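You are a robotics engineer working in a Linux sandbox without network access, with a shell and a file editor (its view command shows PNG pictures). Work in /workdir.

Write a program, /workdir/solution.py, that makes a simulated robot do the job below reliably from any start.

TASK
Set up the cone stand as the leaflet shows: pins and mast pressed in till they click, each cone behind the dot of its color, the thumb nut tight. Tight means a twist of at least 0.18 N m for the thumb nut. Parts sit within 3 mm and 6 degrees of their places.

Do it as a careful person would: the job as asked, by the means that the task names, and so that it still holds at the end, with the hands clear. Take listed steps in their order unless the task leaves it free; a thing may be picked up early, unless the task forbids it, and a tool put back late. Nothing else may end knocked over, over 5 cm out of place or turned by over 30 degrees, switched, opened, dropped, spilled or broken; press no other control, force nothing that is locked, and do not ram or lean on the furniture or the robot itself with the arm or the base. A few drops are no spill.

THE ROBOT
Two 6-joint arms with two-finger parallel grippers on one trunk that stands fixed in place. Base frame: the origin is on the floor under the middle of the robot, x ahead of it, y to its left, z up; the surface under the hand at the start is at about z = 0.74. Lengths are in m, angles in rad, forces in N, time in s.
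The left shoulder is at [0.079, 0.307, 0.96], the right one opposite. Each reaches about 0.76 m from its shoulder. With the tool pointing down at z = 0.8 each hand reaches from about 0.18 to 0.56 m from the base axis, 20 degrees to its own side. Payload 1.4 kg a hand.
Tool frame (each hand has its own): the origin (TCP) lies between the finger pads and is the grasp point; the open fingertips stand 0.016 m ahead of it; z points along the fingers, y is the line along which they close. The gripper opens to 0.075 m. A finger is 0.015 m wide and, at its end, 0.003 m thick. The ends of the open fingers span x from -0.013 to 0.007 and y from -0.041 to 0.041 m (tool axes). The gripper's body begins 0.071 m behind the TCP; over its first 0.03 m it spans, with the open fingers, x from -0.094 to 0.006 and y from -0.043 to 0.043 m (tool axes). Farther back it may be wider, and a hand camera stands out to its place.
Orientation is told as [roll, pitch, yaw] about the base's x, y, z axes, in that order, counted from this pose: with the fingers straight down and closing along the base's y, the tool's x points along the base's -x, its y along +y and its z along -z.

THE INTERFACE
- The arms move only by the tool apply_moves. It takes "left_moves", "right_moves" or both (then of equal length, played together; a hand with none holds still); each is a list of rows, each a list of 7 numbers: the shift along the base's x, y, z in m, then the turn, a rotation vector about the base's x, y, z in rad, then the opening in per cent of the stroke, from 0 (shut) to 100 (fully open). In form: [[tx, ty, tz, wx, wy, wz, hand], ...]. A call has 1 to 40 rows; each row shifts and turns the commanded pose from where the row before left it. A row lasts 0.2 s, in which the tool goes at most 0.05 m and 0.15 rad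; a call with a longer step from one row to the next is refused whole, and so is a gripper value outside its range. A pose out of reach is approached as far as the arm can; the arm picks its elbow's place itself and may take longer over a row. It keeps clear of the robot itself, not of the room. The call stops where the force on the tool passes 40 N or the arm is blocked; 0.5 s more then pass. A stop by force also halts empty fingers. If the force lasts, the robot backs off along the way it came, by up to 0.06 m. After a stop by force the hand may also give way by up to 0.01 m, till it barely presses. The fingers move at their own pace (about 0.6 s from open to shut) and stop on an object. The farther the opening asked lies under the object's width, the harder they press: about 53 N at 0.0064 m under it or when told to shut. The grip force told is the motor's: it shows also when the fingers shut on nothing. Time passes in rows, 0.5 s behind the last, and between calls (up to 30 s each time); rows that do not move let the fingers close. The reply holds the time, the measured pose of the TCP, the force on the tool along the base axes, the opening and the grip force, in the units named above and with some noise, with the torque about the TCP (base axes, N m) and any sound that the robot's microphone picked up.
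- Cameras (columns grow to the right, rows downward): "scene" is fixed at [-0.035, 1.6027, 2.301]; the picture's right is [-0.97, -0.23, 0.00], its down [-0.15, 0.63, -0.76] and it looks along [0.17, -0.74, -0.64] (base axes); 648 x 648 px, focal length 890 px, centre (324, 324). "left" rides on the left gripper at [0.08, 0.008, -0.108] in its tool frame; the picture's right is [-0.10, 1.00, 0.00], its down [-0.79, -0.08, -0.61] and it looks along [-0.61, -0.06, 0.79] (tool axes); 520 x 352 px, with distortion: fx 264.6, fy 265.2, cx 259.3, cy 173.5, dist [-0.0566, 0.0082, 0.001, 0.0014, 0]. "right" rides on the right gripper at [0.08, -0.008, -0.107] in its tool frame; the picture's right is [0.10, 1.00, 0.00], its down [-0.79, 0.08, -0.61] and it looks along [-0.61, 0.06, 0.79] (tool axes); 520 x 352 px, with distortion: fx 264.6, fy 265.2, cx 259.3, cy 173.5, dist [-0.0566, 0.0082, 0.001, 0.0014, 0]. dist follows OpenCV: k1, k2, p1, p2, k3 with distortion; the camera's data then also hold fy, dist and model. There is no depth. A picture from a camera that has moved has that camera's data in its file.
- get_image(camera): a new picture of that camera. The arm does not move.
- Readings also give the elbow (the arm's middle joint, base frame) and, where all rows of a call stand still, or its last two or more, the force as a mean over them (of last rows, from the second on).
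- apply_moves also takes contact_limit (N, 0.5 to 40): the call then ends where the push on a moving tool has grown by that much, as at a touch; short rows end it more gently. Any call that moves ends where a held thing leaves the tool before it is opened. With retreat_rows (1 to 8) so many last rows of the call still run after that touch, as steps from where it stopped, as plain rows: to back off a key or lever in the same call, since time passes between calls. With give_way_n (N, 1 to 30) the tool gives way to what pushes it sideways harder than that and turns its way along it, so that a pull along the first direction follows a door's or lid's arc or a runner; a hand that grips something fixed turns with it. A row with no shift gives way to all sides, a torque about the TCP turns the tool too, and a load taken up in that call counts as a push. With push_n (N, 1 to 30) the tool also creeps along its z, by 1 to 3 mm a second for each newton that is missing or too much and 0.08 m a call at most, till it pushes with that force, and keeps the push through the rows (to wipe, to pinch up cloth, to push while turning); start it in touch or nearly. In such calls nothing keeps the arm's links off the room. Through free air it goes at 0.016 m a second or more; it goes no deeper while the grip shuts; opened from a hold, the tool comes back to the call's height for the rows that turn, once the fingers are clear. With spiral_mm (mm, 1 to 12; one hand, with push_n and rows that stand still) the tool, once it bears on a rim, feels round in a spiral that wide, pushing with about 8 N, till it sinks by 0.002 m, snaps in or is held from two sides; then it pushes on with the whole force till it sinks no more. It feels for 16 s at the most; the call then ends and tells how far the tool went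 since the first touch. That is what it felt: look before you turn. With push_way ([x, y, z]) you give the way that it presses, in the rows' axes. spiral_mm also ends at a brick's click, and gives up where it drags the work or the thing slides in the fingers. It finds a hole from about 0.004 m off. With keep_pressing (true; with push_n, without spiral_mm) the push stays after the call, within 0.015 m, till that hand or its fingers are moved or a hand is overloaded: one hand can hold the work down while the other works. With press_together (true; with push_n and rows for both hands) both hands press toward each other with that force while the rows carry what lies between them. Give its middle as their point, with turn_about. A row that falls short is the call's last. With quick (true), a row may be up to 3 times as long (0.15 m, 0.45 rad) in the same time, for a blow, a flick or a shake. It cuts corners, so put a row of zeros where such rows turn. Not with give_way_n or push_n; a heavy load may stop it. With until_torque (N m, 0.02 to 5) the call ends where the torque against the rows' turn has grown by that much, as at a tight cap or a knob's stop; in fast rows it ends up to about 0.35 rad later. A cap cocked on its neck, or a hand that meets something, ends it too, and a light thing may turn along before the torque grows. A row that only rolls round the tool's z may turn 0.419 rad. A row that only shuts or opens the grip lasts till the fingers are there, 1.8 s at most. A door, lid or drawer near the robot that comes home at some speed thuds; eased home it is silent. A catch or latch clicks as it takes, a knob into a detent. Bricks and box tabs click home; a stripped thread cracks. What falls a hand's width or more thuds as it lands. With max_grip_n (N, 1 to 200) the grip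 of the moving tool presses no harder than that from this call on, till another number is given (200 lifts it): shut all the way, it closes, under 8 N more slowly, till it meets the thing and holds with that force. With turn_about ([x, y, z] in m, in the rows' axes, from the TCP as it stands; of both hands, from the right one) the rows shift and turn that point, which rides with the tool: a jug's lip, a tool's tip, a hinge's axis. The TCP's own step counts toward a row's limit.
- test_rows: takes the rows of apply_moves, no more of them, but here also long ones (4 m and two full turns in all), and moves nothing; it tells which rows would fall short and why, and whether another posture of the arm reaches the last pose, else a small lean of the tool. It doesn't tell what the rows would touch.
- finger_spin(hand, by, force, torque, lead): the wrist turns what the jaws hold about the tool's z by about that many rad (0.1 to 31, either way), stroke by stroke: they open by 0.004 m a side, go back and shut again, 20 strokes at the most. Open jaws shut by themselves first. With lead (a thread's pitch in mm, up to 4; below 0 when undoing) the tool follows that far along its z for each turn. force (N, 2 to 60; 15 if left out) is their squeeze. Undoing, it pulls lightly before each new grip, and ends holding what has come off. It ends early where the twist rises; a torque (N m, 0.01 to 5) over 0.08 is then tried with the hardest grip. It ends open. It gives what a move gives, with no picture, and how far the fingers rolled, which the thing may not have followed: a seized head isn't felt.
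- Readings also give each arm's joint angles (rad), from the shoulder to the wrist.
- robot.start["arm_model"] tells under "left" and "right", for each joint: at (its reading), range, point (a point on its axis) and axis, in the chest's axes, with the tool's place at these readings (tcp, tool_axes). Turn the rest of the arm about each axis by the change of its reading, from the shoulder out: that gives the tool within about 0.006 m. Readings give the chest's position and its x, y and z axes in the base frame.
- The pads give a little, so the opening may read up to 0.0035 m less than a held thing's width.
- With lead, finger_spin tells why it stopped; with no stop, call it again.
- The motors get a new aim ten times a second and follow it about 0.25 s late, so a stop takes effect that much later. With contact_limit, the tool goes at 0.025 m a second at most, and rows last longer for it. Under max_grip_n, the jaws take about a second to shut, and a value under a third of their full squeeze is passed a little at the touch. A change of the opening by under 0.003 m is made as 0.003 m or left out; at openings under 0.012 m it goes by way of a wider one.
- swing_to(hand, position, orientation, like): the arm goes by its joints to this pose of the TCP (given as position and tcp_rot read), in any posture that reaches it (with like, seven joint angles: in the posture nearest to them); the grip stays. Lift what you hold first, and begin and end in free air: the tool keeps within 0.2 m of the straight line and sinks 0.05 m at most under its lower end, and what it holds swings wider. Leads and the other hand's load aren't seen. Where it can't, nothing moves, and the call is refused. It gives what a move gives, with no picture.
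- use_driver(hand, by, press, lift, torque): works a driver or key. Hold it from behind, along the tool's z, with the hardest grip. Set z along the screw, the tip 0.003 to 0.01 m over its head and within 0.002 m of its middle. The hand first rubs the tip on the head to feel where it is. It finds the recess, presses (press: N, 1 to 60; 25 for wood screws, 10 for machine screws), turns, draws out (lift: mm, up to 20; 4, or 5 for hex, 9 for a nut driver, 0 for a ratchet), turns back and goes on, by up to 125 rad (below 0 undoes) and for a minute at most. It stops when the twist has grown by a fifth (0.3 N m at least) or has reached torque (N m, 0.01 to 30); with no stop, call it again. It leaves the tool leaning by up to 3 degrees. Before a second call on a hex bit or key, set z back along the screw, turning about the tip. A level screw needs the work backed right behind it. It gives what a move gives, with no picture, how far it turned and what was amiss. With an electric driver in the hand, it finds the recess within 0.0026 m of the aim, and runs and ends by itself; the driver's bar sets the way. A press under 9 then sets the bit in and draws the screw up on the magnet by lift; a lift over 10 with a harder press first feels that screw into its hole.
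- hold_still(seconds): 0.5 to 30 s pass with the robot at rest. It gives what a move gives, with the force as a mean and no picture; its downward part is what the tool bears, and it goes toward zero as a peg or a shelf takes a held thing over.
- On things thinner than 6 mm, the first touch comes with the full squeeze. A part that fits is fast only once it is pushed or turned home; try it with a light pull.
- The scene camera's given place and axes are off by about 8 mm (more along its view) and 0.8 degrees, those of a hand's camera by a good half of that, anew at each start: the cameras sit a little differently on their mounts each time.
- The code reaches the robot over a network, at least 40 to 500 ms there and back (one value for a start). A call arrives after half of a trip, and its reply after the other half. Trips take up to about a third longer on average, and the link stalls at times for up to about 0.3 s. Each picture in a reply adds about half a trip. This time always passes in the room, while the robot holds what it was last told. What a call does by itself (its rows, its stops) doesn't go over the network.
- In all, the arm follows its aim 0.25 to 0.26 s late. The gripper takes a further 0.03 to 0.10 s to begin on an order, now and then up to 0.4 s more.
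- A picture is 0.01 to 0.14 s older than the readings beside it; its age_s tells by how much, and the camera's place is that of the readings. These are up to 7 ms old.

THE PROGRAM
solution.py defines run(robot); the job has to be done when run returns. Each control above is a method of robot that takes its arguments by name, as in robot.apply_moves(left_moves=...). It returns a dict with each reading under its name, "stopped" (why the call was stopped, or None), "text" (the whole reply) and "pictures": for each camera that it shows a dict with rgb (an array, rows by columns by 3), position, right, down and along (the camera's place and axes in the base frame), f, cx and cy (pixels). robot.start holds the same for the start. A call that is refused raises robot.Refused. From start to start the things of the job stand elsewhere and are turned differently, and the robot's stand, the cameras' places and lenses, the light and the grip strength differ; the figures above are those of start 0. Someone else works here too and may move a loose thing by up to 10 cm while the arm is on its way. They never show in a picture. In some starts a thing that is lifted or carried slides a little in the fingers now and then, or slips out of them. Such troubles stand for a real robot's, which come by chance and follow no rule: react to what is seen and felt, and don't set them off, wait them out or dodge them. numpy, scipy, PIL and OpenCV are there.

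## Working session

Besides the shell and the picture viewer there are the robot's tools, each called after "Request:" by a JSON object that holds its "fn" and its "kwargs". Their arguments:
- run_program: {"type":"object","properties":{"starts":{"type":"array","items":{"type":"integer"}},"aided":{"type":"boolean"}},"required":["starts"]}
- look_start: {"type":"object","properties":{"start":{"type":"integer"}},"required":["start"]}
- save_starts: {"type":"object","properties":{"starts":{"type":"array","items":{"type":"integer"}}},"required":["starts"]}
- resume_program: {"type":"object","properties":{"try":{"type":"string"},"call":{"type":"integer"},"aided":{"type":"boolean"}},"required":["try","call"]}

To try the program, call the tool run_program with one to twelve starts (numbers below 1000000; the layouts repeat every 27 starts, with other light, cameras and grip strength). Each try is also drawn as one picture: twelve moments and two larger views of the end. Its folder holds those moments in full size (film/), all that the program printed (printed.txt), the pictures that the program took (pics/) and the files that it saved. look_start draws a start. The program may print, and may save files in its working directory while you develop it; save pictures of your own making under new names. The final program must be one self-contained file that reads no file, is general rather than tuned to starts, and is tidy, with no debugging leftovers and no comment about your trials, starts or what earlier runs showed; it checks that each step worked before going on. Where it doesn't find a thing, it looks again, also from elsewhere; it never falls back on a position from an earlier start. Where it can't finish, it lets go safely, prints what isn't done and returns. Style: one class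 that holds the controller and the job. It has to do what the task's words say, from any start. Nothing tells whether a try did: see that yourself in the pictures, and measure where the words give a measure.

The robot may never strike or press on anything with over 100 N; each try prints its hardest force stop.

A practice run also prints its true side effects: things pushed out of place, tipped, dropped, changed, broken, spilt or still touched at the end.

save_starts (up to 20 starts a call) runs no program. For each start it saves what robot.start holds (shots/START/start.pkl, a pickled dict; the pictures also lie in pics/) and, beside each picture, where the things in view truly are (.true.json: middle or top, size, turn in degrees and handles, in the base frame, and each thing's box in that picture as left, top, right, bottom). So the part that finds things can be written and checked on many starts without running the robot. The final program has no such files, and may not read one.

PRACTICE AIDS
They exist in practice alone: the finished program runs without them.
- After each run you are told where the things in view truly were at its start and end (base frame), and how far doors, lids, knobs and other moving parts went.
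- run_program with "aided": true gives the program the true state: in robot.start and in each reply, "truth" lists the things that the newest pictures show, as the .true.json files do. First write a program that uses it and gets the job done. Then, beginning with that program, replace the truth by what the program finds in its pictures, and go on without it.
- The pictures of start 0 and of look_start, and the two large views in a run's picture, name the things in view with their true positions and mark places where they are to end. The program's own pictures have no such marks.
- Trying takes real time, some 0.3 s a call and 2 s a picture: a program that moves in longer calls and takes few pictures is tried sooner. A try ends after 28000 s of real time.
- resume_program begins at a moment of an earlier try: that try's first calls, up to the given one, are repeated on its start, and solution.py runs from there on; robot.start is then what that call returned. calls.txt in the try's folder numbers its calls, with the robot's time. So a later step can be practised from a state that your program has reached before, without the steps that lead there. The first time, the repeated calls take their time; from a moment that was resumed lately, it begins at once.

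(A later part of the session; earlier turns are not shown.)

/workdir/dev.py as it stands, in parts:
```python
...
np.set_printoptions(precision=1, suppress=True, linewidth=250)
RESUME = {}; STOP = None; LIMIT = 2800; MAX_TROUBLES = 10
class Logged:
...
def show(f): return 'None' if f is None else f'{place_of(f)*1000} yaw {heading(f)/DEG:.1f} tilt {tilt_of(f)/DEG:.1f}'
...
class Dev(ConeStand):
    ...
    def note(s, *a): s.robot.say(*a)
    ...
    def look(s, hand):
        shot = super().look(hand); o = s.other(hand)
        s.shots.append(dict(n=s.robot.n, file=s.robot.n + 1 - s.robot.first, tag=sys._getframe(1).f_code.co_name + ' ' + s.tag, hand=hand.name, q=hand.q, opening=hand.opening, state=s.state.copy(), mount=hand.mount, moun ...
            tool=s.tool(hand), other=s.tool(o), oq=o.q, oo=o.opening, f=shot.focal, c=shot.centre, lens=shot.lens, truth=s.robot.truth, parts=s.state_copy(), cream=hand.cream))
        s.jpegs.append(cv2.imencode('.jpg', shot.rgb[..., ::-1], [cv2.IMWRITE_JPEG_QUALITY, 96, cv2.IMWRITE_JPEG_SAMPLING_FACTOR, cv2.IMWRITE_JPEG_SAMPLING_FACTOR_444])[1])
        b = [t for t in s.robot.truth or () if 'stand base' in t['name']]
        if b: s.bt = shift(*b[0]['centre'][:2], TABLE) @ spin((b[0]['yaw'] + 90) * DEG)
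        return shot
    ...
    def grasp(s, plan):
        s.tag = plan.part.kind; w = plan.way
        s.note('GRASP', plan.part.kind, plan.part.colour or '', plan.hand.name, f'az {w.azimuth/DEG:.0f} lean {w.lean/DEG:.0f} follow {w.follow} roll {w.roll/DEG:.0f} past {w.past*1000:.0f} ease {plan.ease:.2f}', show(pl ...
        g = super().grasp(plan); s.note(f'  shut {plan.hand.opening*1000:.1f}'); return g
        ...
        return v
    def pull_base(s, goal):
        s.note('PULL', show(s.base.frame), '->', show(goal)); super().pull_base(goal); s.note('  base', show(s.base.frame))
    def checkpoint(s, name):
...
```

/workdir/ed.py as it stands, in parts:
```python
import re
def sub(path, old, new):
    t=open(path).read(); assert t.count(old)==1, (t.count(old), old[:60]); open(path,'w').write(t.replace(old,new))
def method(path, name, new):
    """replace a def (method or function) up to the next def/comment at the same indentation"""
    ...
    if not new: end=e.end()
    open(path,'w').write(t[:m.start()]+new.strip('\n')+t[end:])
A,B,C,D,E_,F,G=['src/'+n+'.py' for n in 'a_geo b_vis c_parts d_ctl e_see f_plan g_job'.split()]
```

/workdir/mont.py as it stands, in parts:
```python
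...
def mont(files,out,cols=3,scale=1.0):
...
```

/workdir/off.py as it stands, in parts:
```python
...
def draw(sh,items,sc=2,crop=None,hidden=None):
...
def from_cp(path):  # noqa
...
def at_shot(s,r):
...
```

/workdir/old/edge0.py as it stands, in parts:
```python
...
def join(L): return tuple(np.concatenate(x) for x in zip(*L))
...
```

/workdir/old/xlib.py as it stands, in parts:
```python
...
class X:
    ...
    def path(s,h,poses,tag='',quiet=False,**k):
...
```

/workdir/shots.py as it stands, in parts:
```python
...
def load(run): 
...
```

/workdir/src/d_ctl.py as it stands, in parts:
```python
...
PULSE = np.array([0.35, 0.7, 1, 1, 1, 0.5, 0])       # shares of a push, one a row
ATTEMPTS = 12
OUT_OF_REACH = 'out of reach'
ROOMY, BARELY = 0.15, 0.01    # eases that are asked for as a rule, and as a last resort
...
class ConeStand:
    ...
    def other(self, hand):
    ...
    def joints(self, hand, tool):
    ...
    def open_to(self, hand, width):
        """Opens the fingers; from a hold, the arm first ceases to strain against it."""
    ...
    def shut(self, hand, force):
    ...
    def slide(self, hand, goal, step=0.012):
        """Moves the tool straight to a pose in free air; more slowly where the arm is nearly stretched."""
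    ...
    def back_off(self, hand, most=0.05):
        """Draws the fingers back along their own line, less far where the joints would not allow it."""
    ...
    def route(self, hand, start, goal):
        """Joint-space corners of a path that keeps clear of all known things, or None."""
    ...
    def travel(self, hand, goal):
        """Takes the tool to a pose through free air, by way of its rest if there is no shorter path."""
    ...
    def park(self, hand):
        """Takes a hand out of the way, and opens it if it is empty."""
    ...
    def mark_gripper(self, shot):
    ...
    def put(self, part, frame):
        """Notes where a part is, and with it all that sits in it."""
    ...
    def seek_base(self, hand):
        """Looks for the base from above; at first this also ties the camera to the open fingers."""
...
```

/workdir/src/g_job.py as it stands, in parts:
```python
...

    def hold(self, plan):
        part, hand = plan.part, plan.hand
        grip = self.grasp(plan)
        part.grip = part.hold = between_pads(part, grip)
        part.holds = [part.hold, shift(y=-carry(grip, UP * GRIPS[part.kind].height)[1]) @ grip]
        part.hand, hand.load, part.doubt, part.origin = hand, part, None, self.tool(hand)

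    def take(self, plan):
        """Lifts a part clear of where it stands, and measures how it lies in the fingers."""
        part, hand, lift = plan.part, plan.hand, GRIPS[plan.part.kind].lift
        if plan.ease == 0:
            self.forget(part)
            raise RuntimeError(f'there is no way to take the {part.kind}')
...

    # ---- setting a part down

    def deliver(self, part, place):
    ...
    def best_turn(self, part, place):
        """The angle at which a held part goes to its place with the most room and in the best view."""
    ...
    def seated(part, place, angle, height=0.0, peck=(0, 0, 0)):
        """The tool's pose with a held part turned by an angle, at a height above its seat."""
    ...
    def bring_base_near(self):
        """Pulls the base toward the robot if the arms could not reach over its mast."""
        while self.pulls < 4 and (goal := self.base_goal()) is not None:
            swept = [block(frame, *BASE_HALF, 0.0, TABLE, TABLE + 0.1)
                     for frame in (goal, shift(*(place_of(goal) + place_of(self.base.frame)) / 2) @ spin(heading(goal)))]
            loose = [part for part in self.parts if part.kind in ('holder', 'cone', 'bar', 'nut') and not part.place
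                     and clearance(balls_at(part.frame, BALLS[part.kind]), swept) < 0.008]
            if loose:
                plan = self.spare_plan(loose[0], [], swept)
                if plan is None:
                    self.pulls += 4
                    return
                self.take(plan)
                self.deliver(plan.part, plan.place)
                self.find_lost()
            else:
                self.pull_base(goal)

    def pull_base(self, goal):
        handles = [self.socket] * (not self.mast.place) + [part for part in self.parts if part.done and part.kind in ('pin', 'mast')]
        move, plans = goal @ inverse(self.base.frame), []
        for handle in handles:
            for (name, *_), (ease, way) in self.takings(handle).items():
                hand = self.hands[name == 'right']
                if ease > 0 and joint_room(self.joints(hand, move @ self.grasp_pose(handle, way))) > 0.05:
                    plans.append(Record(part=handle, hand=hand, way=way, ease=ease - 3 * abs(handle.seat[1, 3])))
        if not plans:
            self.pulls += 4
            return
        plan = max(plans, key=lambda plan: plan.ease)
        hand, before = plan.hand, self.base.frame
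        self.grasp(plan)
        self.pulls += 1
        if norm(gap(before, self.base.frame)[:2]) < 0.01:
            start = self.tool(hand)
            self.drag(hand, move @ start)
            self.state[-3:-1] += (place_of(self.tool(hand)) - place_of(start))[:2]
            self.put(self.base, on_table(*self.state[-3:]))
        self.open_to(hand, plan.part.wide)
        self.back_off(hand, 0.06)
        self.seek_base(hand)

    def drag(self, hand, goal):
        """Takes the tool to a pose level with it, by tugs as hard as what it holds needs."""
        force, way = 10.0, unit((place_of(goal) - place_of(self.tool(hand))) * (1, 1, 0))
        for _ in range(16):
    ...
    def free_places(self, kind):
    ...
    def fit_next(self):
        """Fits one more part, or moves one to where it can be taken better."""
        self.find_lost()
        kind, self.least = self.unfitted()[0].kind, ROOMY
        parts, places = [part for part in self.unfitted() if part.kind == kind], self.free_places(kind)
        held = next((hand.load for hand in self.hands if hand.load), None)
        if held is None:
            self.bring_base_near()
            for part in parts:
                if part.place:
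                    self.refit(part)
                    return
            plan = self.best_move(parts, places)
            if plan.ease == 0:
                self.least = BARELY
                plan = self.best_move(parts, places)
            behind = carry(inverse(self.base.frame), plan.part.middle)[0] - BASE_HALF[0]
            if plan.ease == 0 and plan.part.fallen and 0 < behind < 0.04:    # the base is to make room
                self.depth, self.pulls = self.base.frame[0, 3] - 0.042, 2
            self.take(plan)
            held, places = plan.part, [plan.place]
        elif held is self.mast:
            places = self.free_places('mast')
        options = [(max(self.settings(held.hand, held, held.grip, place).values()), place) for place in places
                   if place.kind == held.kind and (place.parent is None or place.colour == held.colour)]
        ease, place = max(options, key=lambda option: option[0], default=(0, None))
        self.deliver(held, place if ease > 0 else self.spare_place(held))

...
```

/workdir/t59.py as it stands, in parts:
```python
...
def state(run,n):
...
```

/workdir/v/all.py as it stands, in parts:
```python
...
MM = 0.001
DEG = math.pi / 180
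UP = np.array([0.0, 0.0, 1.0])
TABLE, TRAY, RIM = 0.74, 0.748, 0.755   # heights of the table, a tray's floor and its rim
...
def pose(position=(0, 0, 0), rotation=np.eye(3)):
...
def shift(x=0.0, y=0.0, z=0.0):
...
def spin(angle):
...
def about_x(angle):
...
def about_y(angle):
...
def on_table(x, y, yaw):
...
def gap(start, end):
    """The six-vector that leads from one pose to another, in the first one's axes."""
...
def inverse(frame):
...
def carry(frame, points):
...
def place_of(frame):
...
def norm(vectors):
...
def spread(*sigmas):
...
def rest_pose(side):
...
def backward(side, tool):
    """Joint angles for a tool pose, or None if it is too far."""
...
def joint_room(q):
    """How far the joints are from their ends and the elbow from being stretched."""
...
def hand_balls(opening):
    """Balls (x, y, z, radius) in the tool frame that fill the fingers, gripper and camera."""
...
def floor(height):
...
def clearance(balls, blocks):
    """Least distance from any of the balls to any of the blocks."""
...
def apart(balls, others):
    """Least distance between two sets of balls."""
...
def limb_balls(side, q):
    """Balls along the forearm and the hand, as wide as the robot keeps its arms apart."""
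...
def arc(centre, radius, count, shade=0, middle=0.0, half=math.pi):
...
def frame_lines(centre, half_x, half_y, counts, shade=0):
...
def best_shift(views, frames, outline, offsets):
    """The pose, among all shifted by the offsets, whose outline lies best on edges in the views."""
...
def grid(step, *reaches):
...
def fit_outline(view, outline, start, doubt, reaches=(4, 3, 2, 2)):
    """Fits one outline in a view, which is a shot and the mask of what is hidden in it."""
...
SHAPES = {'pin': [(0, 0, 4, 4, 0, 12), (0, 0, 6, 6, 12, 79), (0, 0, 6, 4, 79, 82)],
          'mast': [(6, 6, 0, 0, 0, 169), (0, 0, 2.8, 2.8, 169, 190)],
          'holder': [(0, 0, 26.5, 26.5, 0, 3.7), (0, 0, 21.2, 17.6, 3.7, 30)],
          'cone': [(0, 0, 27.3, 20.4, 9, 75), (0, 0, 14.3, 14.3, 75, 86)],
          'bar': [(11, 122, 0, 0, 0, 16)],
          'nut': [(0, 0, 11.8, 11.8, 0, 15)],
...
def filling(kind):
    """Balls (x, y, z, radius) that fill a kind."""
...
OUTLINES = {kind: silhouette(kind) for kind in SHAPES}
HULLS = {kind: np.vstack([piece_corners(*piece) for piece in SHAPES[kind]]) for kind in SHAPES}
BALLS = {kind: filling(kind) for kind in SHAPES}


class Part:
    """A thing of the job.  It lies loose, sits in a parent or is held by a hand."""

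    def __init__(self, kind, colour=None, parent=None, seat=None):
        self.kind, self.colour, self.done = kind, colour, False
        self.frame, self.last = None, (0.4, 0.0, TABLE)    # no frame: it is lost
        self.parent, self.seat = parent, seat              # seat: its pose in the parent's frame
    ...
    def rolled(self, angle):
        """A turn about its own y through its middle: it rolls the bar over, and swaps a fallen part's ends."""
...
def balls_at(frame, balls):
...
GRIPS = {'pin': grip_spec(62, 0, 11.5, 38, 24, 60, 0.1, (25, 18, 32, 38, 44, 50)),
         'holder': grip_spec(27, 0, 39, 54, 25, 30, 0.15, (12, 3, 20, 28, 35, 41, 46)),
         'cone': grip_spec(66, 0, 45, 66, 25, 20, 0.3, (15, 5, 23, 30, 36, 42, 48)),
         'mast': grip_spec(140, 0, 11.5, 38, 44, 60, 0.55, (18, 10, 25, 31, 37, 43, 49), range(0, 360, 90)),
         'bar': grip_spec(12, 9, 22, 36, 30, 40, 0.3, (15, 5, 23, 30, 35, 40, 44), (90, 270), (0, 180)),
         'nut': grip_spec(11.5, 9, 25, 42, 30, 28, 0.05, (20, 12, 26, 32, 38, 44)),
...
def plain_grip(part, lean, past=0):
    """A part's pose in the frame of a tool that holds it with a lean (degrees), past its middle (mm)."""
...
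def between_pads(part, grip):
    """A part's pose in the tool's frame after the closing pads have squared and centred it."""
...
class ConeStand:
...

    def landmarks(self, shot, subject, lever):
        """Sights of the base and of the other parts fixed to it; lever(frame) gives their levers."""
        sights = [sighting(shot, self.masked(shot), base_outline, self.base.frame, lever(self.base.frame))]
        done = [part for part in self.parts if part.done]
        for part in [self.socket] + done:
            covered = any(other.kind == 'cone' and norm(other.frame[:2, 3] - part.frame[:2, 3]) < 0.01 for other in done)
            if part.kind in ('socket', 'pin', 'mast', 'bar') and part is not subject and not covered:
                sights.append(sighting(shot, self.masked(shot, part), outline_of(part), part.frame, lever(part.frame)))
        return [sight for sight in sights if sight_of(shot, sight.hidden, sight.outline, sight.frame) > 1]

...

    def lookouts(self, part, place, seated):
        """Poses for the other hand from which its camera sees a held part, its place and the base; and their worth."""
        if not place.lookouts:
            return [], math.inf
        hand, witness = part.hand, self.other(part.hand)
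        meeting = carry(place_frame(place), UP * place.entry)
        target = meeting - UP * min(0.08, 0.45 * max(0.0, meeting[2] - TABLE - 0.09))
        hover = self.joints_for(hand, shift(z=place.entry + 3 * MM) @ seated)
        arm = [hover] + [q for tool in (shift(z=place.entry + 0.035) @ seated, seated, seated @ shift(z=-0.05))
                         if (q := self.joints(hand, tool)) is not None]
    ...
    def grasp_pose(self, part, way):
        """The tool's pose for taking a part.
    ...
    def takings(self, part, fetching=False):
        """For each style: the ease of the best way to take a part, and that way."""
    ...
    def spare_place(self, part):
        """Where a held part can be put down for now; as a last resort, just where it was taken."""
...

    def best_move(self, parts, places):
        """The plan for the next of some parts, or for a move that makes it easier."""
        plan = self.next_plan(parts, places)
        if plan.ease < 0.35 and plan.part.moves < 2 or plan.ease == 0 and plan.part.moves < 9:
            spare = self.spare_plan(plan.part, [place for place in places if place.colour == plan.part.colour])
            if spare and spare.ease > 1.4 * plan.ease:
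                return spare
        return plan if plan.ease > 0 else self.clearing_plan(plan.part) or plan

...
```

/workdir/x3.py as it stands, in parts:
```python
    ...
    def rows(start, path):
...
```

```bash
cd /workdir && cat > t81.py <<'EOF'
from off import *
s=from_cp('runs/043_start424/cp_16_bar.pkl'); bar=s.bar; bar.frame=np.eye(4); flip=bar.rolled(math.pi)
giver=s.hands[1]; taker=s.hands[0]
blocks=np.array(s.blocks([bar])+[floor(TRAY)])
t0=time.time()
for glean,gpast in ((5,45),(5,-45),(20,45),(20,-45),(35,45),(35,-45),(15,0),(30,0),(20,-90),(20,90)):
    g=plain_grip(bar,glean,gpast)@flip; rows=[]
    for x,y,z,yaw,pitch,roll in itertools.product((.36,.46,.56),(-.1,0,.1),(1.0,1.12),range(0,360,30),(-60,-30,0,30,60),(60,90,120,-60,-90,-120)):
        F=shift(x,y,z)@spin(yaw*DEG)@about_x(pitch*DEG)@about_y(roll*DEG)
        tool=F@inverse(g); q=backward(giver.side,tool)
        if joint_room(q)<.15: continue
        qb=backward(giver.side,tool@shift(z=-.05))
        if joint_room(qb)<.1: continue
        for az,lean,past in itertools.product((0,180),(5,20,35),(0,) if gpast else (-45,45)):
            t=F@spin(az*DEG)@inverse(plain_grip(bar,lean,past)); p=backward(taker.side,t)
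            if joint_room(p)<.15: continue
            pb=backward(taker.side,t@shift(z=-.08))
            jr=min(joint_room(k) for k in (q,qb,p,pb))
            if jr<.1: continue
            A=balls_at(tool,hand_balls(.036));B=balls_at(t,hand_balls(.05))
            rows.append((min(jr/.3,apart(limb_balls(1,q),limb_balls(-1,p))/.04,apart(A,B)/.015,clearance(np.vstack([A,B,balls_at(F,BALLS['bar'])]),blocks)/.03),x,y,z,yaw,pitch,roll,az,lean,past,jr,apart(limb_balls(1,q),limb_balls(-1,p))*1000,apart(A,B)*1000))
    rows.sort(reverse=True);print('giver',glean,gpast,len(rows),sum(r[0]>.6 for r in rows),f'{time.time()-t0:.0f}s')
    for r in rows[:3]: print('   %.2f at %.2f %.2f %.2f yaw %d pitch %d roll %d | az %d lean %d past %d | joints %.2f limbs %.0f hands %.0f'%r)
EOF
python3 t81.py
```

```text
giver 5 45 119 55 2s
   1.45 at 0.36 -0.10 1.12 yaw 240 pitch 0 roll -90 | az 0 lean 35 past 0 | joints 0.43 limbs 89 hands 31
   1.40 at 0.36 -0.10 1.12 yaw 60 pitch 30 roll 90 | az 180 lean 35 past 0 | joints 0.42 limbs 75 hands 27
   1.32 at 0.36 0.10 1.12 yaw 90 pitch 30 roll 90 | az 180 lean 35 past 0 | joints 0.40 limbs 75 hands 27
giver 5 -45 108 42 4s
   1.39 at 0.46 0.10 1.12 yaw 270 pitch 0 roll -90 | az 0 lean 35 past 0 | joints 0.42 limbs 67 hands 27
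   1.32 at 0.36 0.10 1.12 yaw 90 pitch 30 roll 90 | az 180 lean 35 past 0 | joints 0.40 limbs 69 hands 26
   1.27 at 0.36 -0.10 1.12 yaw 60 pitch 30 roll 90 | az 180 lean 35 past 0 | joints 0.38 limbs 69 hands 26
giver 20 45 150 79 5s
   1.48 at 0.36 0.00 1.12 yaw 270 pitch 0 roll -90 | az 0 lean 20 past 0 | joints 0.44 limbs 79 hands 30
   1.44 at 0.46 0.00 1.12 yaw 270 pitch 0 roll -90 | az 0 lean 35 past 0 | joints 0.43 limbs 84 hands 30
   1.42 at 0.36 0.00 1.12 yaw 270 pitch 0 roll -90 | az 0 lean 35 past 0 | joints 0.43 limbs 84 hands 30
giver 20 -45 131 65 7s
   1.63 at 0.46 0.00 1.12 yaw 270 pitch 0 roll -90 | az 0 lean 35 past 0 | joints 0.49 limbs 73 hands 27
   1.48 at 0.36 0.00 1.12 yaw 270 pitch 0 roll -90 | az 0 lean 20 past 0 | joints 0.44 limbs 79 hands 30
   1.42 at 0.36 0.00 1.12 yaw 270 pitch 0 roll -90 | az 0 lean 35 past 0 | joints 0.43 limbs 73 hands 27
giver 35 45 177 105 8s
   1.63 at 0.46 0.00 1.12 yaw 270 pitch 0 roll -90 | az 0 lean 35 past 0 | joints 0.49 limbs 75 hands 26
   1.63 at 0.46 -0.10 1.12 yaw 270 pitch 0 roll -90 | az 0 lean 35 past 0 | joints 0.49 limbs 75 hands 26
   1.63 at 0.36 -0.10 1.12 yaw 270 pitch 0 roll -90 | az 0 lean 35 past 0 | joints 0.49 limbs 75 hands 26
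giver 35 -45 171 102 10s
   1.63 at 0.46 0.00 1.12 yaw 270 pitch 0 roll -90 | az 0 lean 35 past 0 | joints 0.49 limbs 75 hands 28
   1.63 at 0.46 -0.10 1.12 yaw 270 pitch 0 roll -90 | az 0 lean 35 past 0 | joints 0.49 limbs 75 hands 28
   1.50 at 0.46 -0.10 1.12 yaw 270 pitch 0 roll -90 | az 0 lean 20 past 0 | joints 0.45 limbs 84 hands 30
giver 15 0 279 104 12s
   1.62 at 0.36 0.00 1.12 yaw 270 pitch 0 roll -90 | az 0 lean 35 past 45 | joints 0.48 limbs 71 hands 27
   1.54 at 0.36 0.00 1.12 yaw 270 pitch 0 roll -90 | az 0 lean 20 past -45 | joints 0.46 limbs 80 hands 31
   1.41 at 0.36 0.00 1.12 yaw 270 pitch 0 roll -90 | az 0 lean 20 past 45 | joints 0.42 limbs 76 hands 30
giver 30 0 321 174 15s
   1.63 at 0.36 0.00 1.12 yaw 270 pitch 0 roll -90 | az 0 lean 35 past 45 | joints 0.49 limbs 75 hands 27
   1.63 at 0.46 0.00 1.12 yaw 270 pitch 0 roll -90 | az 0 lean 35 past 45 | joints 0.49 limbs 75 hands 27
   1.63 at 0.46 0.00 1.12 yaw 270 pitch 0 roll -90 | az 0 lean 35 past -45 | joints 0.49 limbs 79 hands 28
giver 20 -90 115 55 16s
   1.63 at 0.46 0.00 1.12 yaw 270 pitch 0 roll -90 | az 0 lean 35 past 0 | joints 0.49 limbs 81 hands 58
   1.40 at 0.56 0.10 1.12 yaw 270 pitch 0 roll -90 | az 0 lean 35 past 0 | joints 0.42 limbs 81 hands 58
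   1.40 at 0.56 0.00 1.12 yaw 270 pitch 0 roll -90 | az 0 lean 35 past 0 | joints 0.42 limbs 81 hands 58
giver 20 90 138 73 18s
   1.48 at 0.36 0.00 1.12 yaw 270 pitch 0 roll -90 | az 0 lean 20 past 0 | joints 0.44 limbs 92 hands 71
   1.45 at 0.36 -0.10 1.12 yaw 240 pitch 0 roll -90 | az 0 lean 35 past 0 | joints 0.43 limbs 102 hands 71
   1.42 at 0.36 0.00 1.12 yaw 270 pitch 0 roll -90 | az 0 lean 35 past 0 | joints 0.43 limbs 102 hands 71
```

```bash
cd /workdir && cat > t82.py <<'EOF'
from off import *
# upright against back hypothesis in the own camera's first picture of the held bar
def back_rows(half,r):
    rows=[frame_lines(0*UP,half*MM,half*MM,(6,6),1)]+[arc(np.array([0,y*MM,0]),r*MM,8,1) for y in (-108,-36,36,108) if r]
    return np.vstack(rows)*(-1,1,1,-1,1,1,1)
def judge(s,sh,half=6.2,r=2.6):
    bar=s.bar;frame=s.tool(sh.hand)@bar.grip;view=(sh,sh.hidden);out=[]
    for side,outline in((frame,OUTLINES['bar']),(frame@bar.rolled(math.pi),lambda eye:np.vstack([OUTLINES['bar'](eye),back_rows(half,r)]))):
        start=best_shift([view],[side],outline,np.array([side[:3,1]*a+side[:3,2]*b for a in np.arange(-.02,.0201,.001) for b in(-.002,-.001,0,.001,.002)]))
        f=fit_outline(view,outline,start,spread(.001,.003,.002,.03,.02,.02));out.append((f,outline))
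    return out
if __name__=='__main__':
  ims=[]
  for run in sorted(os.path.basename(d) for g in sys.argv[1:] for d in glob.glob('runs/'+g)):
    try: L=load(run)['shots'];s=from_cp(sorted(glob.glob(f'runs/{run}/cp_*'))[0])
    except Exception as e: print(run,e);continue
    for a,r in zip(L,L[1:]):
        if a['tag']=='sight bar' and r['tag']=='measure bar':
            sh=at_shot(s,r);o=judge(s,sh);o2=judge(s,sh,r=0)
            print(run,r['n'],' '.join(f'{f.hits}/{f.count} {f.hits-.6*f.count:.0f} {f.share:.2f} |' for f,_ in o+o2[1:]))
            if run.endswith('424'): ims+=[draw(sh,[(f.frame,ol,(0,0,255))],4,(260,130,100),sh.hidden) for f,ol in o]
  if ims: mont(ims,'v/a.png',4)
EOF
python3 t82.py '043_*' '042_*' '041_*' 2>&1 | tail -45
```

```text
041_start260 94 191/213 63 0.90 | 149/178 42 0.84 | 134/156 40 0.86 |
041_start260 726 180/199 61 0.90 | 130/160 34 0.81 | 144/162 47 0.89 |
041_start261 76 169/210 43 0.80 | 132/167 32 0.79 | 115/141 30 0.82 |
041_start261 622 237/248 88 0.96 | 187/216 57 0.87 | 170/190 56 0.89 |
041_start262 811 175/192 60 0.91 | 131/158 36 0.83 | 112/129 35 0.87 |
041_start263 596 186/221 53 0.84 | 138/181 29 0.76 | 131/151 40 0.87 |
041_start264 628 207/232 68 0.89 | 168/197 50 0.85 | 164/186 52 0.88 |
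041_start264 649 235/255 82 0.92 | 186/218 55 0.85 | 173/190 59 0.91 |
041_start265 554 191/218 60 0.88 | 148/183 38 0.81 | 151/173 47 0.87 |
041_start266 602 187/206 63 0.91 | 130/166 30 0.78 | 113/140 29 0.81 |
041_start267 532 183/207 59 0.88 | 123/153 31 0.80 | 108/125 33 0.86 |
041_start268 638 236/257 82 0.92 | 180/215 51 0.84 | 167/189 54 0.88 |
041_start269 606 78/291 -97 0.27 | 62/258 -93 0.24 | 113/213 -15 0.53 |
041_start269 629 236/264 78 0.89 | 196/228 59 0.86 | 154/175 49 0.88 |
041_start270 568 223/238 80 0.94 | 177/204 55 0.87 | 161/178 54 0.90 |
041_start271 641 180/192 65 0.94 | 130/156 36 0.83 | 112/133 32 0.84 |
042_start272 523 221/259 66 0.85 | 176/223 42 0.79 | 159/197 41 0.81 |
042_start273 544 152/162 55 0.94 | 107/136 25 0.79 | 101/121 28 0.83 |
042_start273 602 217/254 65 0.85 | 154/204 32 0.75 | 154/183 44 0.84 |
042_start274 609 210/232 71 0.91 | 151/175 46 0.86 | 148/170 46 0.87 |
042_start274 633 230/245 83 0.94 | 178/212 51 0.84 | 163/188 50 0.87 |
042_start275 664 190/203 68 0.94 | 159/188 46 0.85 | 141/161 44 0.88 |
042_start275 690 171/210 45 0.81 | 134/172 31 0.78 | 129/150 39 0.86 |
042_start283 655 179/199 60 0.90 | 132/160 36 0.82 | 111/132 32 0.84 |
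042_start285 717 173/188 60 0.92 | 127/156 33 0.81 | 115/132 36 0.87 |
042_start289 735 209/228 72 0.92 | 161/191 46 0.84 | 140/164 42 0.85 |
042_start289 755 201/221 68 0.91 | 154/184 44 0.84 | 140/159 45 0.88 |
042_start310 609 175/196 57 0.89 | 133/159 38 0.84 | 115/133 35 0.86 |
042_start310 629 165/188 52 0.88 | 117/149 28 0.79 | 106/125 31 0.85 |
042_start316 730 201/228 64 0.88 | 124/190 10 0.65 | 112/165 13 0.68 |
042_start343 833 199/228 62 0.87 | 156/193 40 0.81 | 140/164 42 0.85 |
043_start276 543 59/157 -35 0.38 | 42/134 -38 0.31 | 36/112 -31 0.32 |
043_start276 564 157/193 41 0.81 | 114/156 20 0.73 | 120/147 32 0.82 |
043_start337 807 172/190 58 0.91 | 125/156 31 0.80 | 117/131 38 0.89 |
043_start366 827 180/203 58 0.89 | 136/169 35 0.80 | 117/143 31 0.82 |
043_start370 679 181/199 62 0.91 | 128/161 31 0.80 | 114/135 33 0.84 |
043_start393 819 218/236 76 0.92 | 167/192 52 0.87 | 166/185 55 0.90 |
043_start397 739 172/200 52 0.86 | 127/158 32 0.80 | 115/134 35 0.86 |
043_start397 788 174/194 58 0.90 | 119/155 26 0.77 | 109/128 32 0.85 |
043_start420 731 177/196 59 0.90 | 133/158 38 0.84 | 113/133 33 0.85 |
043_start424 684 200/229 63 0.87 | 170/210 44 0.81 | 164/186 52 0.88 |
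043_start424 719 158/233 18 0.68 | 198/204 76 0.97 | 172/175 67 0.98 |
043_start447 640 180/191 65 0.94 | 128/158 33 0.81 | 124/142 39 0.87 |
043_start451 778 185/202 64 0.92 | 137/168 36 0.82 | 118/141 33 0.84 |
043_start474 696 168/187 56 0.90 | 114/150 24 0.76 | 100/127 24 0.79 |
```

View /workdir/v/a.png

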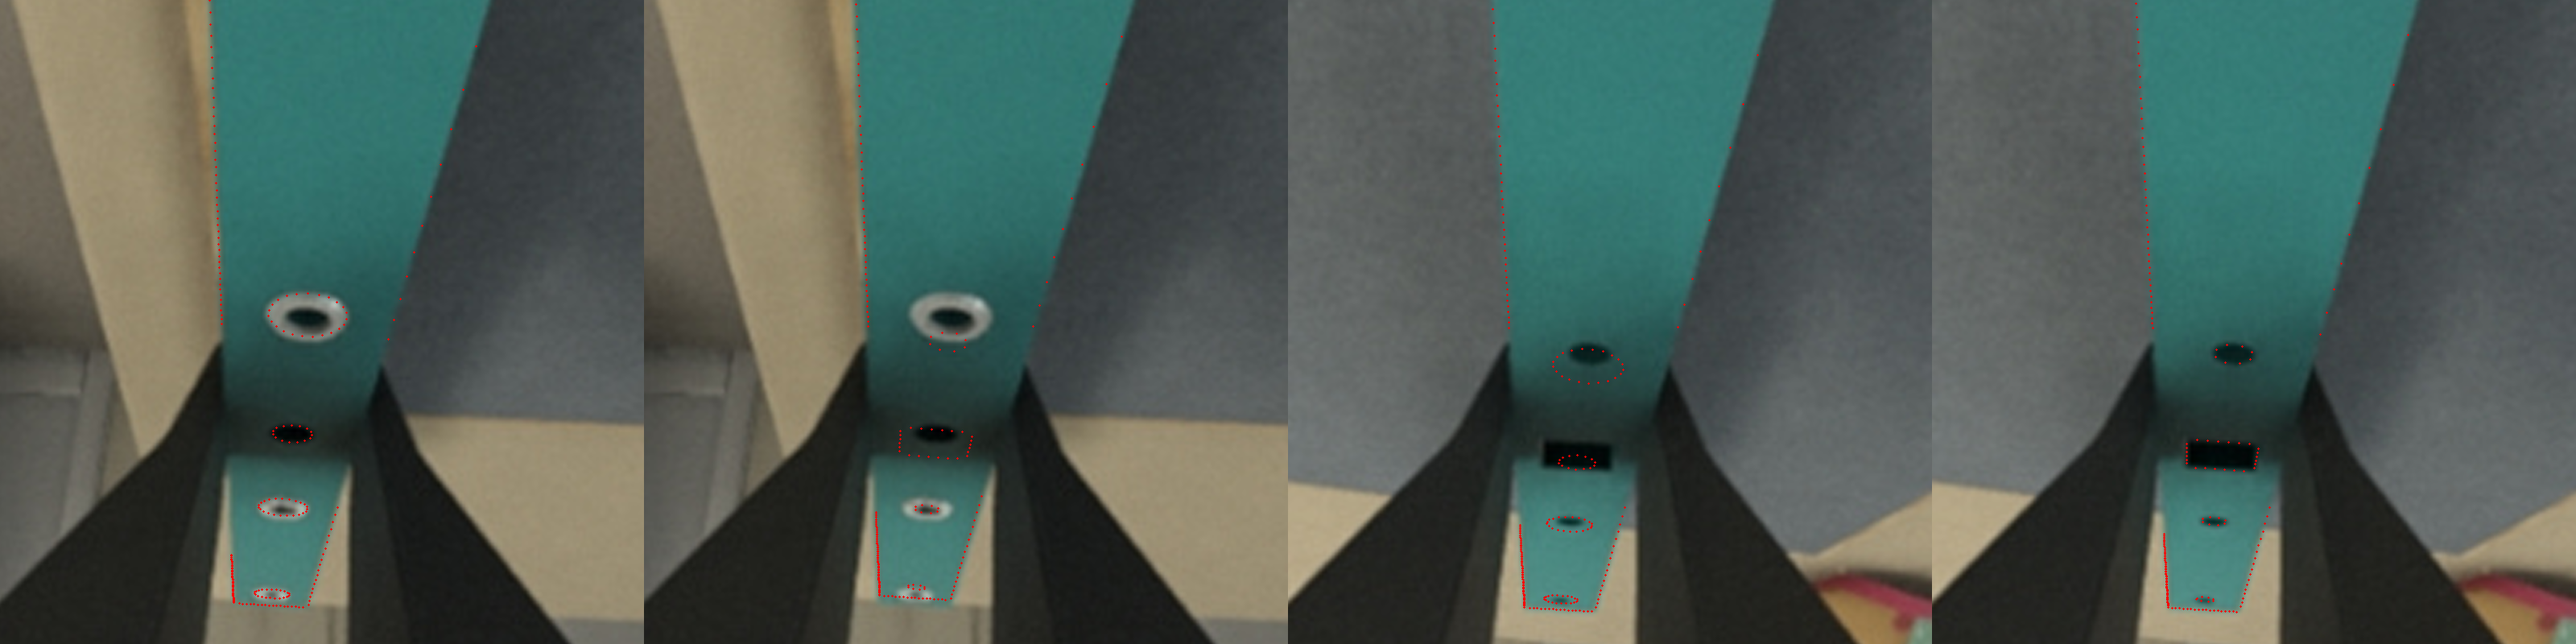

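```bash
cd /workdir && cat > e38.py <<'EOF'
from ed import *
sub(C,'''BALLS = {kind: filling(kind) for kind in SHAPES}
''','''BALLS = {kind: filling(kind) for kind in SHAPES}


def back_outline(eye):
    """The bar's outline with the pocket and the holes in its underside."""
    holes = [arc(np.array([0, y * MM, 0]), 2.6 * MM, 8, 1) for y in (-108, -36, 36, 108)]
    marks = np.vstack([frame_lines(0 * UP, 6.2 * MM, 6.2 * MM, (6, 6), 1), *holes])
    return np.vstack([OUTLINES['bar'](eye), marks * (-1, 1, 1, -1, 1, 1, 1)])
''')
sub(E_,'''        done = [part for part in self.parts if part.done]
        for part in [self.socket] + done:
            covered = any(other.kind == 'cone' and norm(other.frame[:2, 3] - part.frame[:2, 3]) < 0.01 for other in done)
            if part.kind in ('socket', 'pin', 'mast', 'bar') and part is not subject and not covered:
                sights''','''        for part in [self.socket] + self.fixtures(('pin', 'mast', 'bar')):
            if part is not subject:
                sights''')
sub(E_,'''    def landmarks(self, shot, subject, lever):
''','''    def fixtures(self, kinds):
        """The parts of some kinds that are home and not covered by a cone."""
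        cones = [part.frame[:2, 3] for part in self.parts if part.kind == 'cone' and part.done]
        return [part for part in self.parts if part.done and part.kind in kinds
                and all(norm(cone - part.frame[:2, 3]) > 0.01 for cone in cones)]

    def landmarks(self, shot, subject, lever):
''')
sub(E_,'''    def lookouts(self, part, place, seated):
''','''    def shows_back(self, bar):
        """Whether the hand that holds the bar sees its pocket and not its eyelets."""
        shot, top, scores = self.look(bar.hand), self.tool(bar.hand) @ bar.grip, []
        view, offsets = (shot, shot.hidden), grid(MM, 0, 0.02, 0.002) @ top[:3, :3].T
        for frame, outline in ((top, OUTLINES['bar']), (top @ bar.rolled(math.pi), back_outline)):
            fit = fit_outline(view, outline, best_shift([view], [frame], outline, offsets),
                              spread(MM, 3 * MM, 2 * MM, 0.03, 0.02, 0.02))
            scores.append(fit.hits - 0.6 * fit.count)
        self.note('  sides', scores)
        return scores[1] > scores[0] + 15

    def see_offered(self, hand, frame, reach):
        """The pose of the bar that the other hand holds out, within some reach of a guess."""
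        shot = self.look(hand)
        shot.other = hand, hand.q, hand.opening    # the other hand is behind the bar and hides none of it
        self.mark_gripper(shot)
        view, angles = (shot, shot.hidden), (-2.5 * reach, 0, 2.5 * reach)
        frames = [frame @ about_x(pitch) @ spin(yaw) for pitch in angles for yaw in angles]
        start = best_shift([view], frames, OUTLINES['bar'], grid(reach / 8, reach, reach, reach))
        fit = fit_outline(view, OUTLINES['bar'], start, spread(*[reach / 4] * 3, *[2 * reach] * 3))
        self.note(f'  offered {fit.hits}/{fit.count}', gap(frame, fit.frame) * ((1000,) * 3 + (57,) * 3))
        if fit.share < 0.55:
            raise RuntimeError('the bar does not show in the other hand')
        return fit.frame

    def lookouts(self, part, place, seated):
''')
sub(F,'''    def best_move(self, parts, places):
''','''    def meeting(self, giver, held):
        """Where a hand holds out the bar, which it has with some grip, and the grip that the other takes it with."""
        taker, wide = self.other(giver), hand_balls(OFFER_WIDE)

        def ease(option):
            frame, grip = option
            tools = frame @ inverse(held), frame @ inverse(grip)
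            return min(joint_room(self.joints(giver, tools[0])) / 0.3, joint_room(self.joints(taker, tools[1])) / 0.3,
                       apart(balls_at(tools[0], wide), balls_at(tools[1], wide)) / 0.02, 1.0)

        frames = [shift(0.42, 0, 1.12) @ spin(yaw * DEG) @ about_y(roll * DEG) for yaw in (90, 270) for roll in (90, -90)]
        grips = [plain_grip(self.bar, 23, past) @ spin(angle) for past in (0, 45, -45) for angle in (0, math.pi)]
        return max(itertools.product(frames, grips), key=ease)

    def best_move(self, parts, places):
''')
sub(D,"ATTEMPTS = 12\n","OFFER_WIDE = 0.05       # how far a hand opens for what the other holds out\nATTEMPTS, PULLS = 12, 6\n")
method(G,'hold','''
    def hold(self, plan):
        self.note_grip(plan.part, plan.hand, self.grasp(plan))
        plan.part.origin = self.tool(plan.hand)

    @staticmethod
    def note_grip(part, hand, grip):
        """Notes that a hand has closed on a part, which had that pose in the tool's frame."""
        part.grip = part.hold = between_pads(part, grip)
        part.holds = [part.hold, shift(y=-carry(grip, UP * GRIPS[part.kind].height)[1]) @ grip]
        part.hand, hand.load, part.doubt = hand, part, None
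''')
sub(G,'''    # ---- setting a part down
''','''    def turn_over(self, bar):
        """Hands the bar, which lay on its back, to the other hand, which takes it from its upper side."""
        giver, taker, spec = bar.hand, self.other(bar.hand), GRIPS['bar']
        held = bar.grip @ bar.rolled(math.pi)
        frame, grip = self.meeting(giver, held)
        self.park(taker)
        self.travel(giver, frame @ inverse(held))
        self.open_to(taker, OFFER_WIDE)
        frame = self.tool(giver) @ held
        self.travel(taker, frame @ inverse(grip) @ shift(z=-0.08))
        for back, reach in ((0.04, 0.02), (0.0, 0.008), (0.0, 0.004)):
            frame = self.see_offered(taker, frame, reach)
            self.slide(taker, frame @ inverse(grip) @ shift(z=-back))
        grip = inverse(self.tool(taker)) @ frame
        self.shut(taker, spec.force)
        self.note(f'  took over {taker.opening*1000:.1f}', show(grip))
        if abs(taker.opening - spec.width) > 3 * MM:
            raise RuntimeError('the fingers did not close on the bar')
        self.open_to(giver, OFFER_WIDE)
        giver.load, bar.origin = None, bar.origin @ bar.grip @ inverse(grip)
        self.note_grip(bar, taker, grip)
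        self.back_off(giver, 0.07)

    # ---- setting a part down
''')
sub(G,'''        elif held is self.mast:
            places = self.free_places('mast')
''','''        elif held is self.mast:
            places = self.free_places('mast')
        if held is self.bar and held.moves > 1 and not held.overturned and self.shows_back(held):
            self.turn_over(held)
            places = []
''')
sub(G,"while self.pulls < 4 and","while self.pulls < PULLS and")
sub(G,'''                if plan is None:
                    self.pulls += 4
                    return
''','''                if plan is None:
                    self.pulls += 1
                    return
''')
sub(G,'''            else:
                self.pull_base(goal)
''','''            elif not self.pull_base(goal):
                return
''')
method(G,'pull_base','''
    def pull_base(self, goal):
        """Pulls the base toward a goal by its socket, its mast or a pin; tells whether a hand could reach one."""
        whole, plans = place_of(goal) - place_of(self.base.frame), []
        for handle in [self.socket] * (not self.mast.place) + self.fixtures(('pin', 'mast')):
            most = min(1.0, 0.06 / norm(whole)) if handle.kind == 'pin' else 1.0    # a pull off the middle turns it
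            for share, ((name, *_), (ease, way)) in itertools.product((most, most / 2), self.takings(handle).items()):
                hand, move = self.hands[name == 'right'], pose(share * whole)
                if ease > 0 and joint_room(self.joints(hand, move @ self.grasp_pose(handle, way))) > 0.05:
                    plans.append(Record(part=handle, hand=hand, way=way, move=move,
                                        ease=ease * share - 3 * abs(handle.seat[1, 3])))
        if not plans:
            return False
        plan = max(plans, key=lambda plan: plan.ease)
        hand, before = plan.hand, self.base.frame
        self.grasp(plan)
        self.pulls += 1
        if norm(gap(before, self.base.frame)[:2]) < 0.01:
            start = self.tool(hand)
            self.drag(hand, plan.move @ start)
            self.state[-3:-1] += (place_of(self.tool(hand)) - place_of(start))[:2]
            self.put(self.base, on_table(*self.state[-3:]))
        self.open_to(hand, plan.part.wide)
        self.back_off(hand, 0.06)
        self.seek_base(hand)
        return True
''')
sub(G,"self.depth, self.pulls = self.base.frame[0, 3] - 0.042, 2","self.depth, self.pulls = self.base.frame[0, 3] - 0.042, PULLS - 2")
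sub('dev.py',"super().pull_base(goal); s.note('  base', show(s.base.frame))","ok = super().pull_base(goal); s.note('  base', ok, show(s.base.frame)); return ok")
sub('dev.py',"LIMIT = 2800; MAX_TROUBLES = 10","LIMIT = 3200; MAX_TROUBLES = 12")
EOF
python3 e38.py && cat > t83.py <<'EOF'
from off import *
s=from_cp('runs/043_start424/cp_16_bar.pkl');bar=s.bar
for giver in s.hands:
  taker=s.other(giver)
  for lean,past,az in ((5,0,0),(23,0,0),(44,0,180),(-8,0,0),(-8,45,0),(20,-45,0),(35,90,180),(35,-90,0),(20,12,0)):
    bar.frame=shift(.42,-.35*giver.side,TRAY);g=plain_grip(bar,lean,past)@spin(az*DEG);held=g@bar.rolled(math.pi)
    t0=time.time();F,grip=s.meeting(giver,held);a,b=F@inverse(held),F@inverse(grip)
    qa,qb=s.joints(giver,a),s.joints(taker,b)
    for h in s.hands: h.q=s.joints(h,rest_pose(h.side));h.load=None;h.opening=.05
    q0=max((s.joints(giver,shift(z=.03)@bar.frame@spin(k*DEG)@inverse(g)) for k in range(0,360,90)),key=joint_room)
    bar.hand,giver.load,bar.grip=giver,bar,g;giver.opening=.022
    r1=s.route(giver,q0,qa) if q0 is not None else None;giver.q=qa
    r2=s.route(taker,taker.q,s.joints(taker,b@shift(z=-.08)));taker.q=qb
    giver.load=None;s.note_grip(bar,taker,grip);giver.q=s.joints(giver,a@shift(z=-.07))
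    r3=s.route(giver,giver.q,s.joints(giver,rest_pose(giver.side)));giver.q=s.joints(giver,rest_pose(giver.side))
    bar.origin=np.eye(4);pl=s.spare_place(bar);an=s.best_turn(bar,pl);r4=s.route(taker,taker.q,s.joints(taker,s.seated(bar,pl,an,.035)))
    print(giver.name,lean,past,az,'room %.2f %.2f'%(joint_room(qa),joint_room(qb)),'along %.0f %.0f'%(inverse(held)[1,3]*1000,inverse(grip)[1,3]*1000),'limbs %.0f'%(1000*apart(limb_balls(giver.side,qa),limb_balls(taker.side,qb))),[r and len(r) for r in(r1,r2,r3,r4)],show(pl.seat),f'{time.time()-t0:.1f}s')
    bar.hand=taker.load=None
EOF
python3 t83.py
```

```text
left 5 0 0 room 0.35 0.38 along -1 41 limbs 77 [1, 1, 1, 1] [ 412. -388.  748.] yaw 0.0 tilt 0.0 0.4s
left 23 0 0 room 0.50 0.38 along -4 41 limbs 91 [1, 1, 1, 1] [ 412. -388.  748.] yaw 0.0 tilt 0.0 0.3s
left 44 0 180 room 0.51 0.38 along 6 -41 limbs 99 [1, 1, 1, 1] [ 412. -388.  748.] yaw 0.0 tilt 0.0 0.3s
left -8 0 0 room 0.46 0.38 along 1 -41 limbs 101 [2, 1, 1, 1] [ 412. -388.  748.] yaw 0.0 tilt 0.0 1.6s
left -8 45 0 room 0.46 0.38 along 46 4 limbs 101 [2, 1, 1, 2] [ 412. -388.  748.] yaw 0.0 tilt 0.0 2.7s
left 20 -45 0 room 0.50 0.38 along -48 -4 limbs 88 [1, 1, 1, 2] [ 412. -388.  748.] yaw 0.0 tilt 0.0 1.4s
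left 35 90 180 room 0.50 0.38 along -85 4 limbs 79 [1, 1, 1, 2] [ 412. -388.  748.] yaw 0.0 tilt 0.0 1.6s
left 35 -90 0 room 0.50 0.38 along -95 -4 limbs 117 [1, 1, 1, 2] [ 412. -388.  748.] yaw 0.0 tilt 0.0 1.6s
left 20 12 0 room 0.50 0.38 along 9 -49 limbs 80 [1, 1, 1, 1] [ 412. -388.  748.] yaw 0.0 tilt 0.0 0.4s
right 5 0 0 room 0.34 0.50 along -1 41 limbs 74 [3, 1, 1, 1] [412. 248. 748.] yaw 0.0 tilt 0.0 1.2s
right 23 0 0 room 0.38 0.50 along -4 41 limbs 79 [2, 1, 1, 1] [412. 248. 748.] yaw 0.0 tilt 0.0 1.6s
right 44 0 180 room 0.39 0.50 along 6 -41 limbs 78 [2, 1, 1, 1] [412. 248. 748.] yaw 0.0 tilt 0.0 1.7s
right -8 0 0 room 0.51 0.50 along 1 -41 limbs 74 [2, 1, 1, 1] [412. 248. 748.] yaw 0.0 tilt 0.0 1.3s
right -8 45 0 room 0.57 0.50 along 46 4 limbs 74 [2, 1, 1, 1] [412. 248. 748.] yaw 0.0 tilt 0.0 1.6s
right 20 -45 0 room 0.38 0.50 along -48 -4 limbs 78 [2, 1, 1, 1] [412. 248. 748.] yaw 0.0 tilt 0.0 1.4s
right 35 90 180 room 0.38 0.50 along -85 4 limbs 97 [3, 1, 1, 1] [412. 248. 748.] yaw 0.0 tilt 0.0 1.4s
right 35 -90 0 room 0.38 0.50 along -95 -4 limbs 90 [1, 1, 1, 1] [412. 248. 748.] yaw 0.0 tilt 0.0 0.3s
right 20 12 0 room 0.38 0.50 along 9 -49 limbs 96 [2, 1, 1, 1] [412. 248. 748.] yaw 0.0 tilt 0.0 1.4s
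```

```bash
cd /workdir && ls && wc -l src/*.py dev.py && cat mk.sh && cat fin.py
```

```text
__pycache__
a2.py
a3.py
a4.py
a5.py
a6.py
cal.pkl
cam.py
dev.py
dump.py
dump.txt
dump2.py
e1.py
e10.py
e11.py
e12.py
e13.py
e14.py
e15.py
e16.py
e17.py
e18.py
e19.py
e2.py
e20.py
e21.py
e22.py
e23.py
e24.py
e25.py
e26.py
e27.py
e28.py
e29.py
e3.py
e30.py
e31.py
e32.py
e33.py
e34.py
e35.py
e36.py
e37.py
e38.py
e4.py
e5.py
e6.py
e7.py
e8.py
e9.py
ed.py
fin.py
kin.py
lg.sh
lib.py
mk.sh
mont.py
off.py
old
pics
pm.py
runs
shots
shots.py
sm.py
solution.py
src
start0
t1.py
t10.py
t11.py
t12.py
t13.py
t14.py
t15.py
t16.py
t17.py
t18.py
t19.py
t2.py
t20.py
t21.py
t22.py
t23.py
t24.py
t25.py
t26.py
t27.py
t28.py
t29.py
t3.py
t30.py
t31.py
t32.py
t33.py
t34.py
t35.py
t36.py
t37.py
t38.py
t39.py
t4.py
t40.py
t41.py
t42.py
t43.py
t44.py
t45.py
t46.py
t47.py
t48.py
t49.py
t5.py
t50.py
t51.py
t52.py
t53.py
t54.py
t55.py
t56.py
t57.py
t58.py
t59.py
t6.py
t60.py
t61.py
t62.py
t63.py
t64.py
t65.py
t66.py
t67.py
t68.py
t69.py
t7.py
t70.py
t71.py
t72.py
t73.py
t74.py
t75.py
t76.py
t77.py
t78.py
t79.py
t8.py
t80.py
t81.py
t82.py
t83.py
t9.py
v
vw.py
x1.py
x10.py
x11.py
x2.py
x3.py
x4.py
x5.py
x6.py
x7.py
x8.py
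xl.py
   284 src/a_geo.py
   315 src/b_vis.py
   402 src/c_parts.py
   521 src/d_ctl.py
   366 src/e_see.py
   252 src/f_plan.py
   556 src/g_job.py
   122 dev.py
  2818 total
#!/bin/bash
cd /workdir; cat src/[a-z]_*.py "$@" > solution.py; python3 -m py_compile solution.py
import glob,re
t=''.join(open(f).read() for f in sorted(glob.glob('src/[a-z]_*.py')))
t=re.sub(r'    def note\(self, \*words\):\n        pass\n\n','',t)
t=re.sub(r'^ *self\.note\(.*\n','',t,flags=re.M)
assert 'note(' not in t
compile(t,'s','exec');open('solution.py','w').write(t);print(t.count('\n'),'lines, longest',max(map(len,t.split('\n'))))
```

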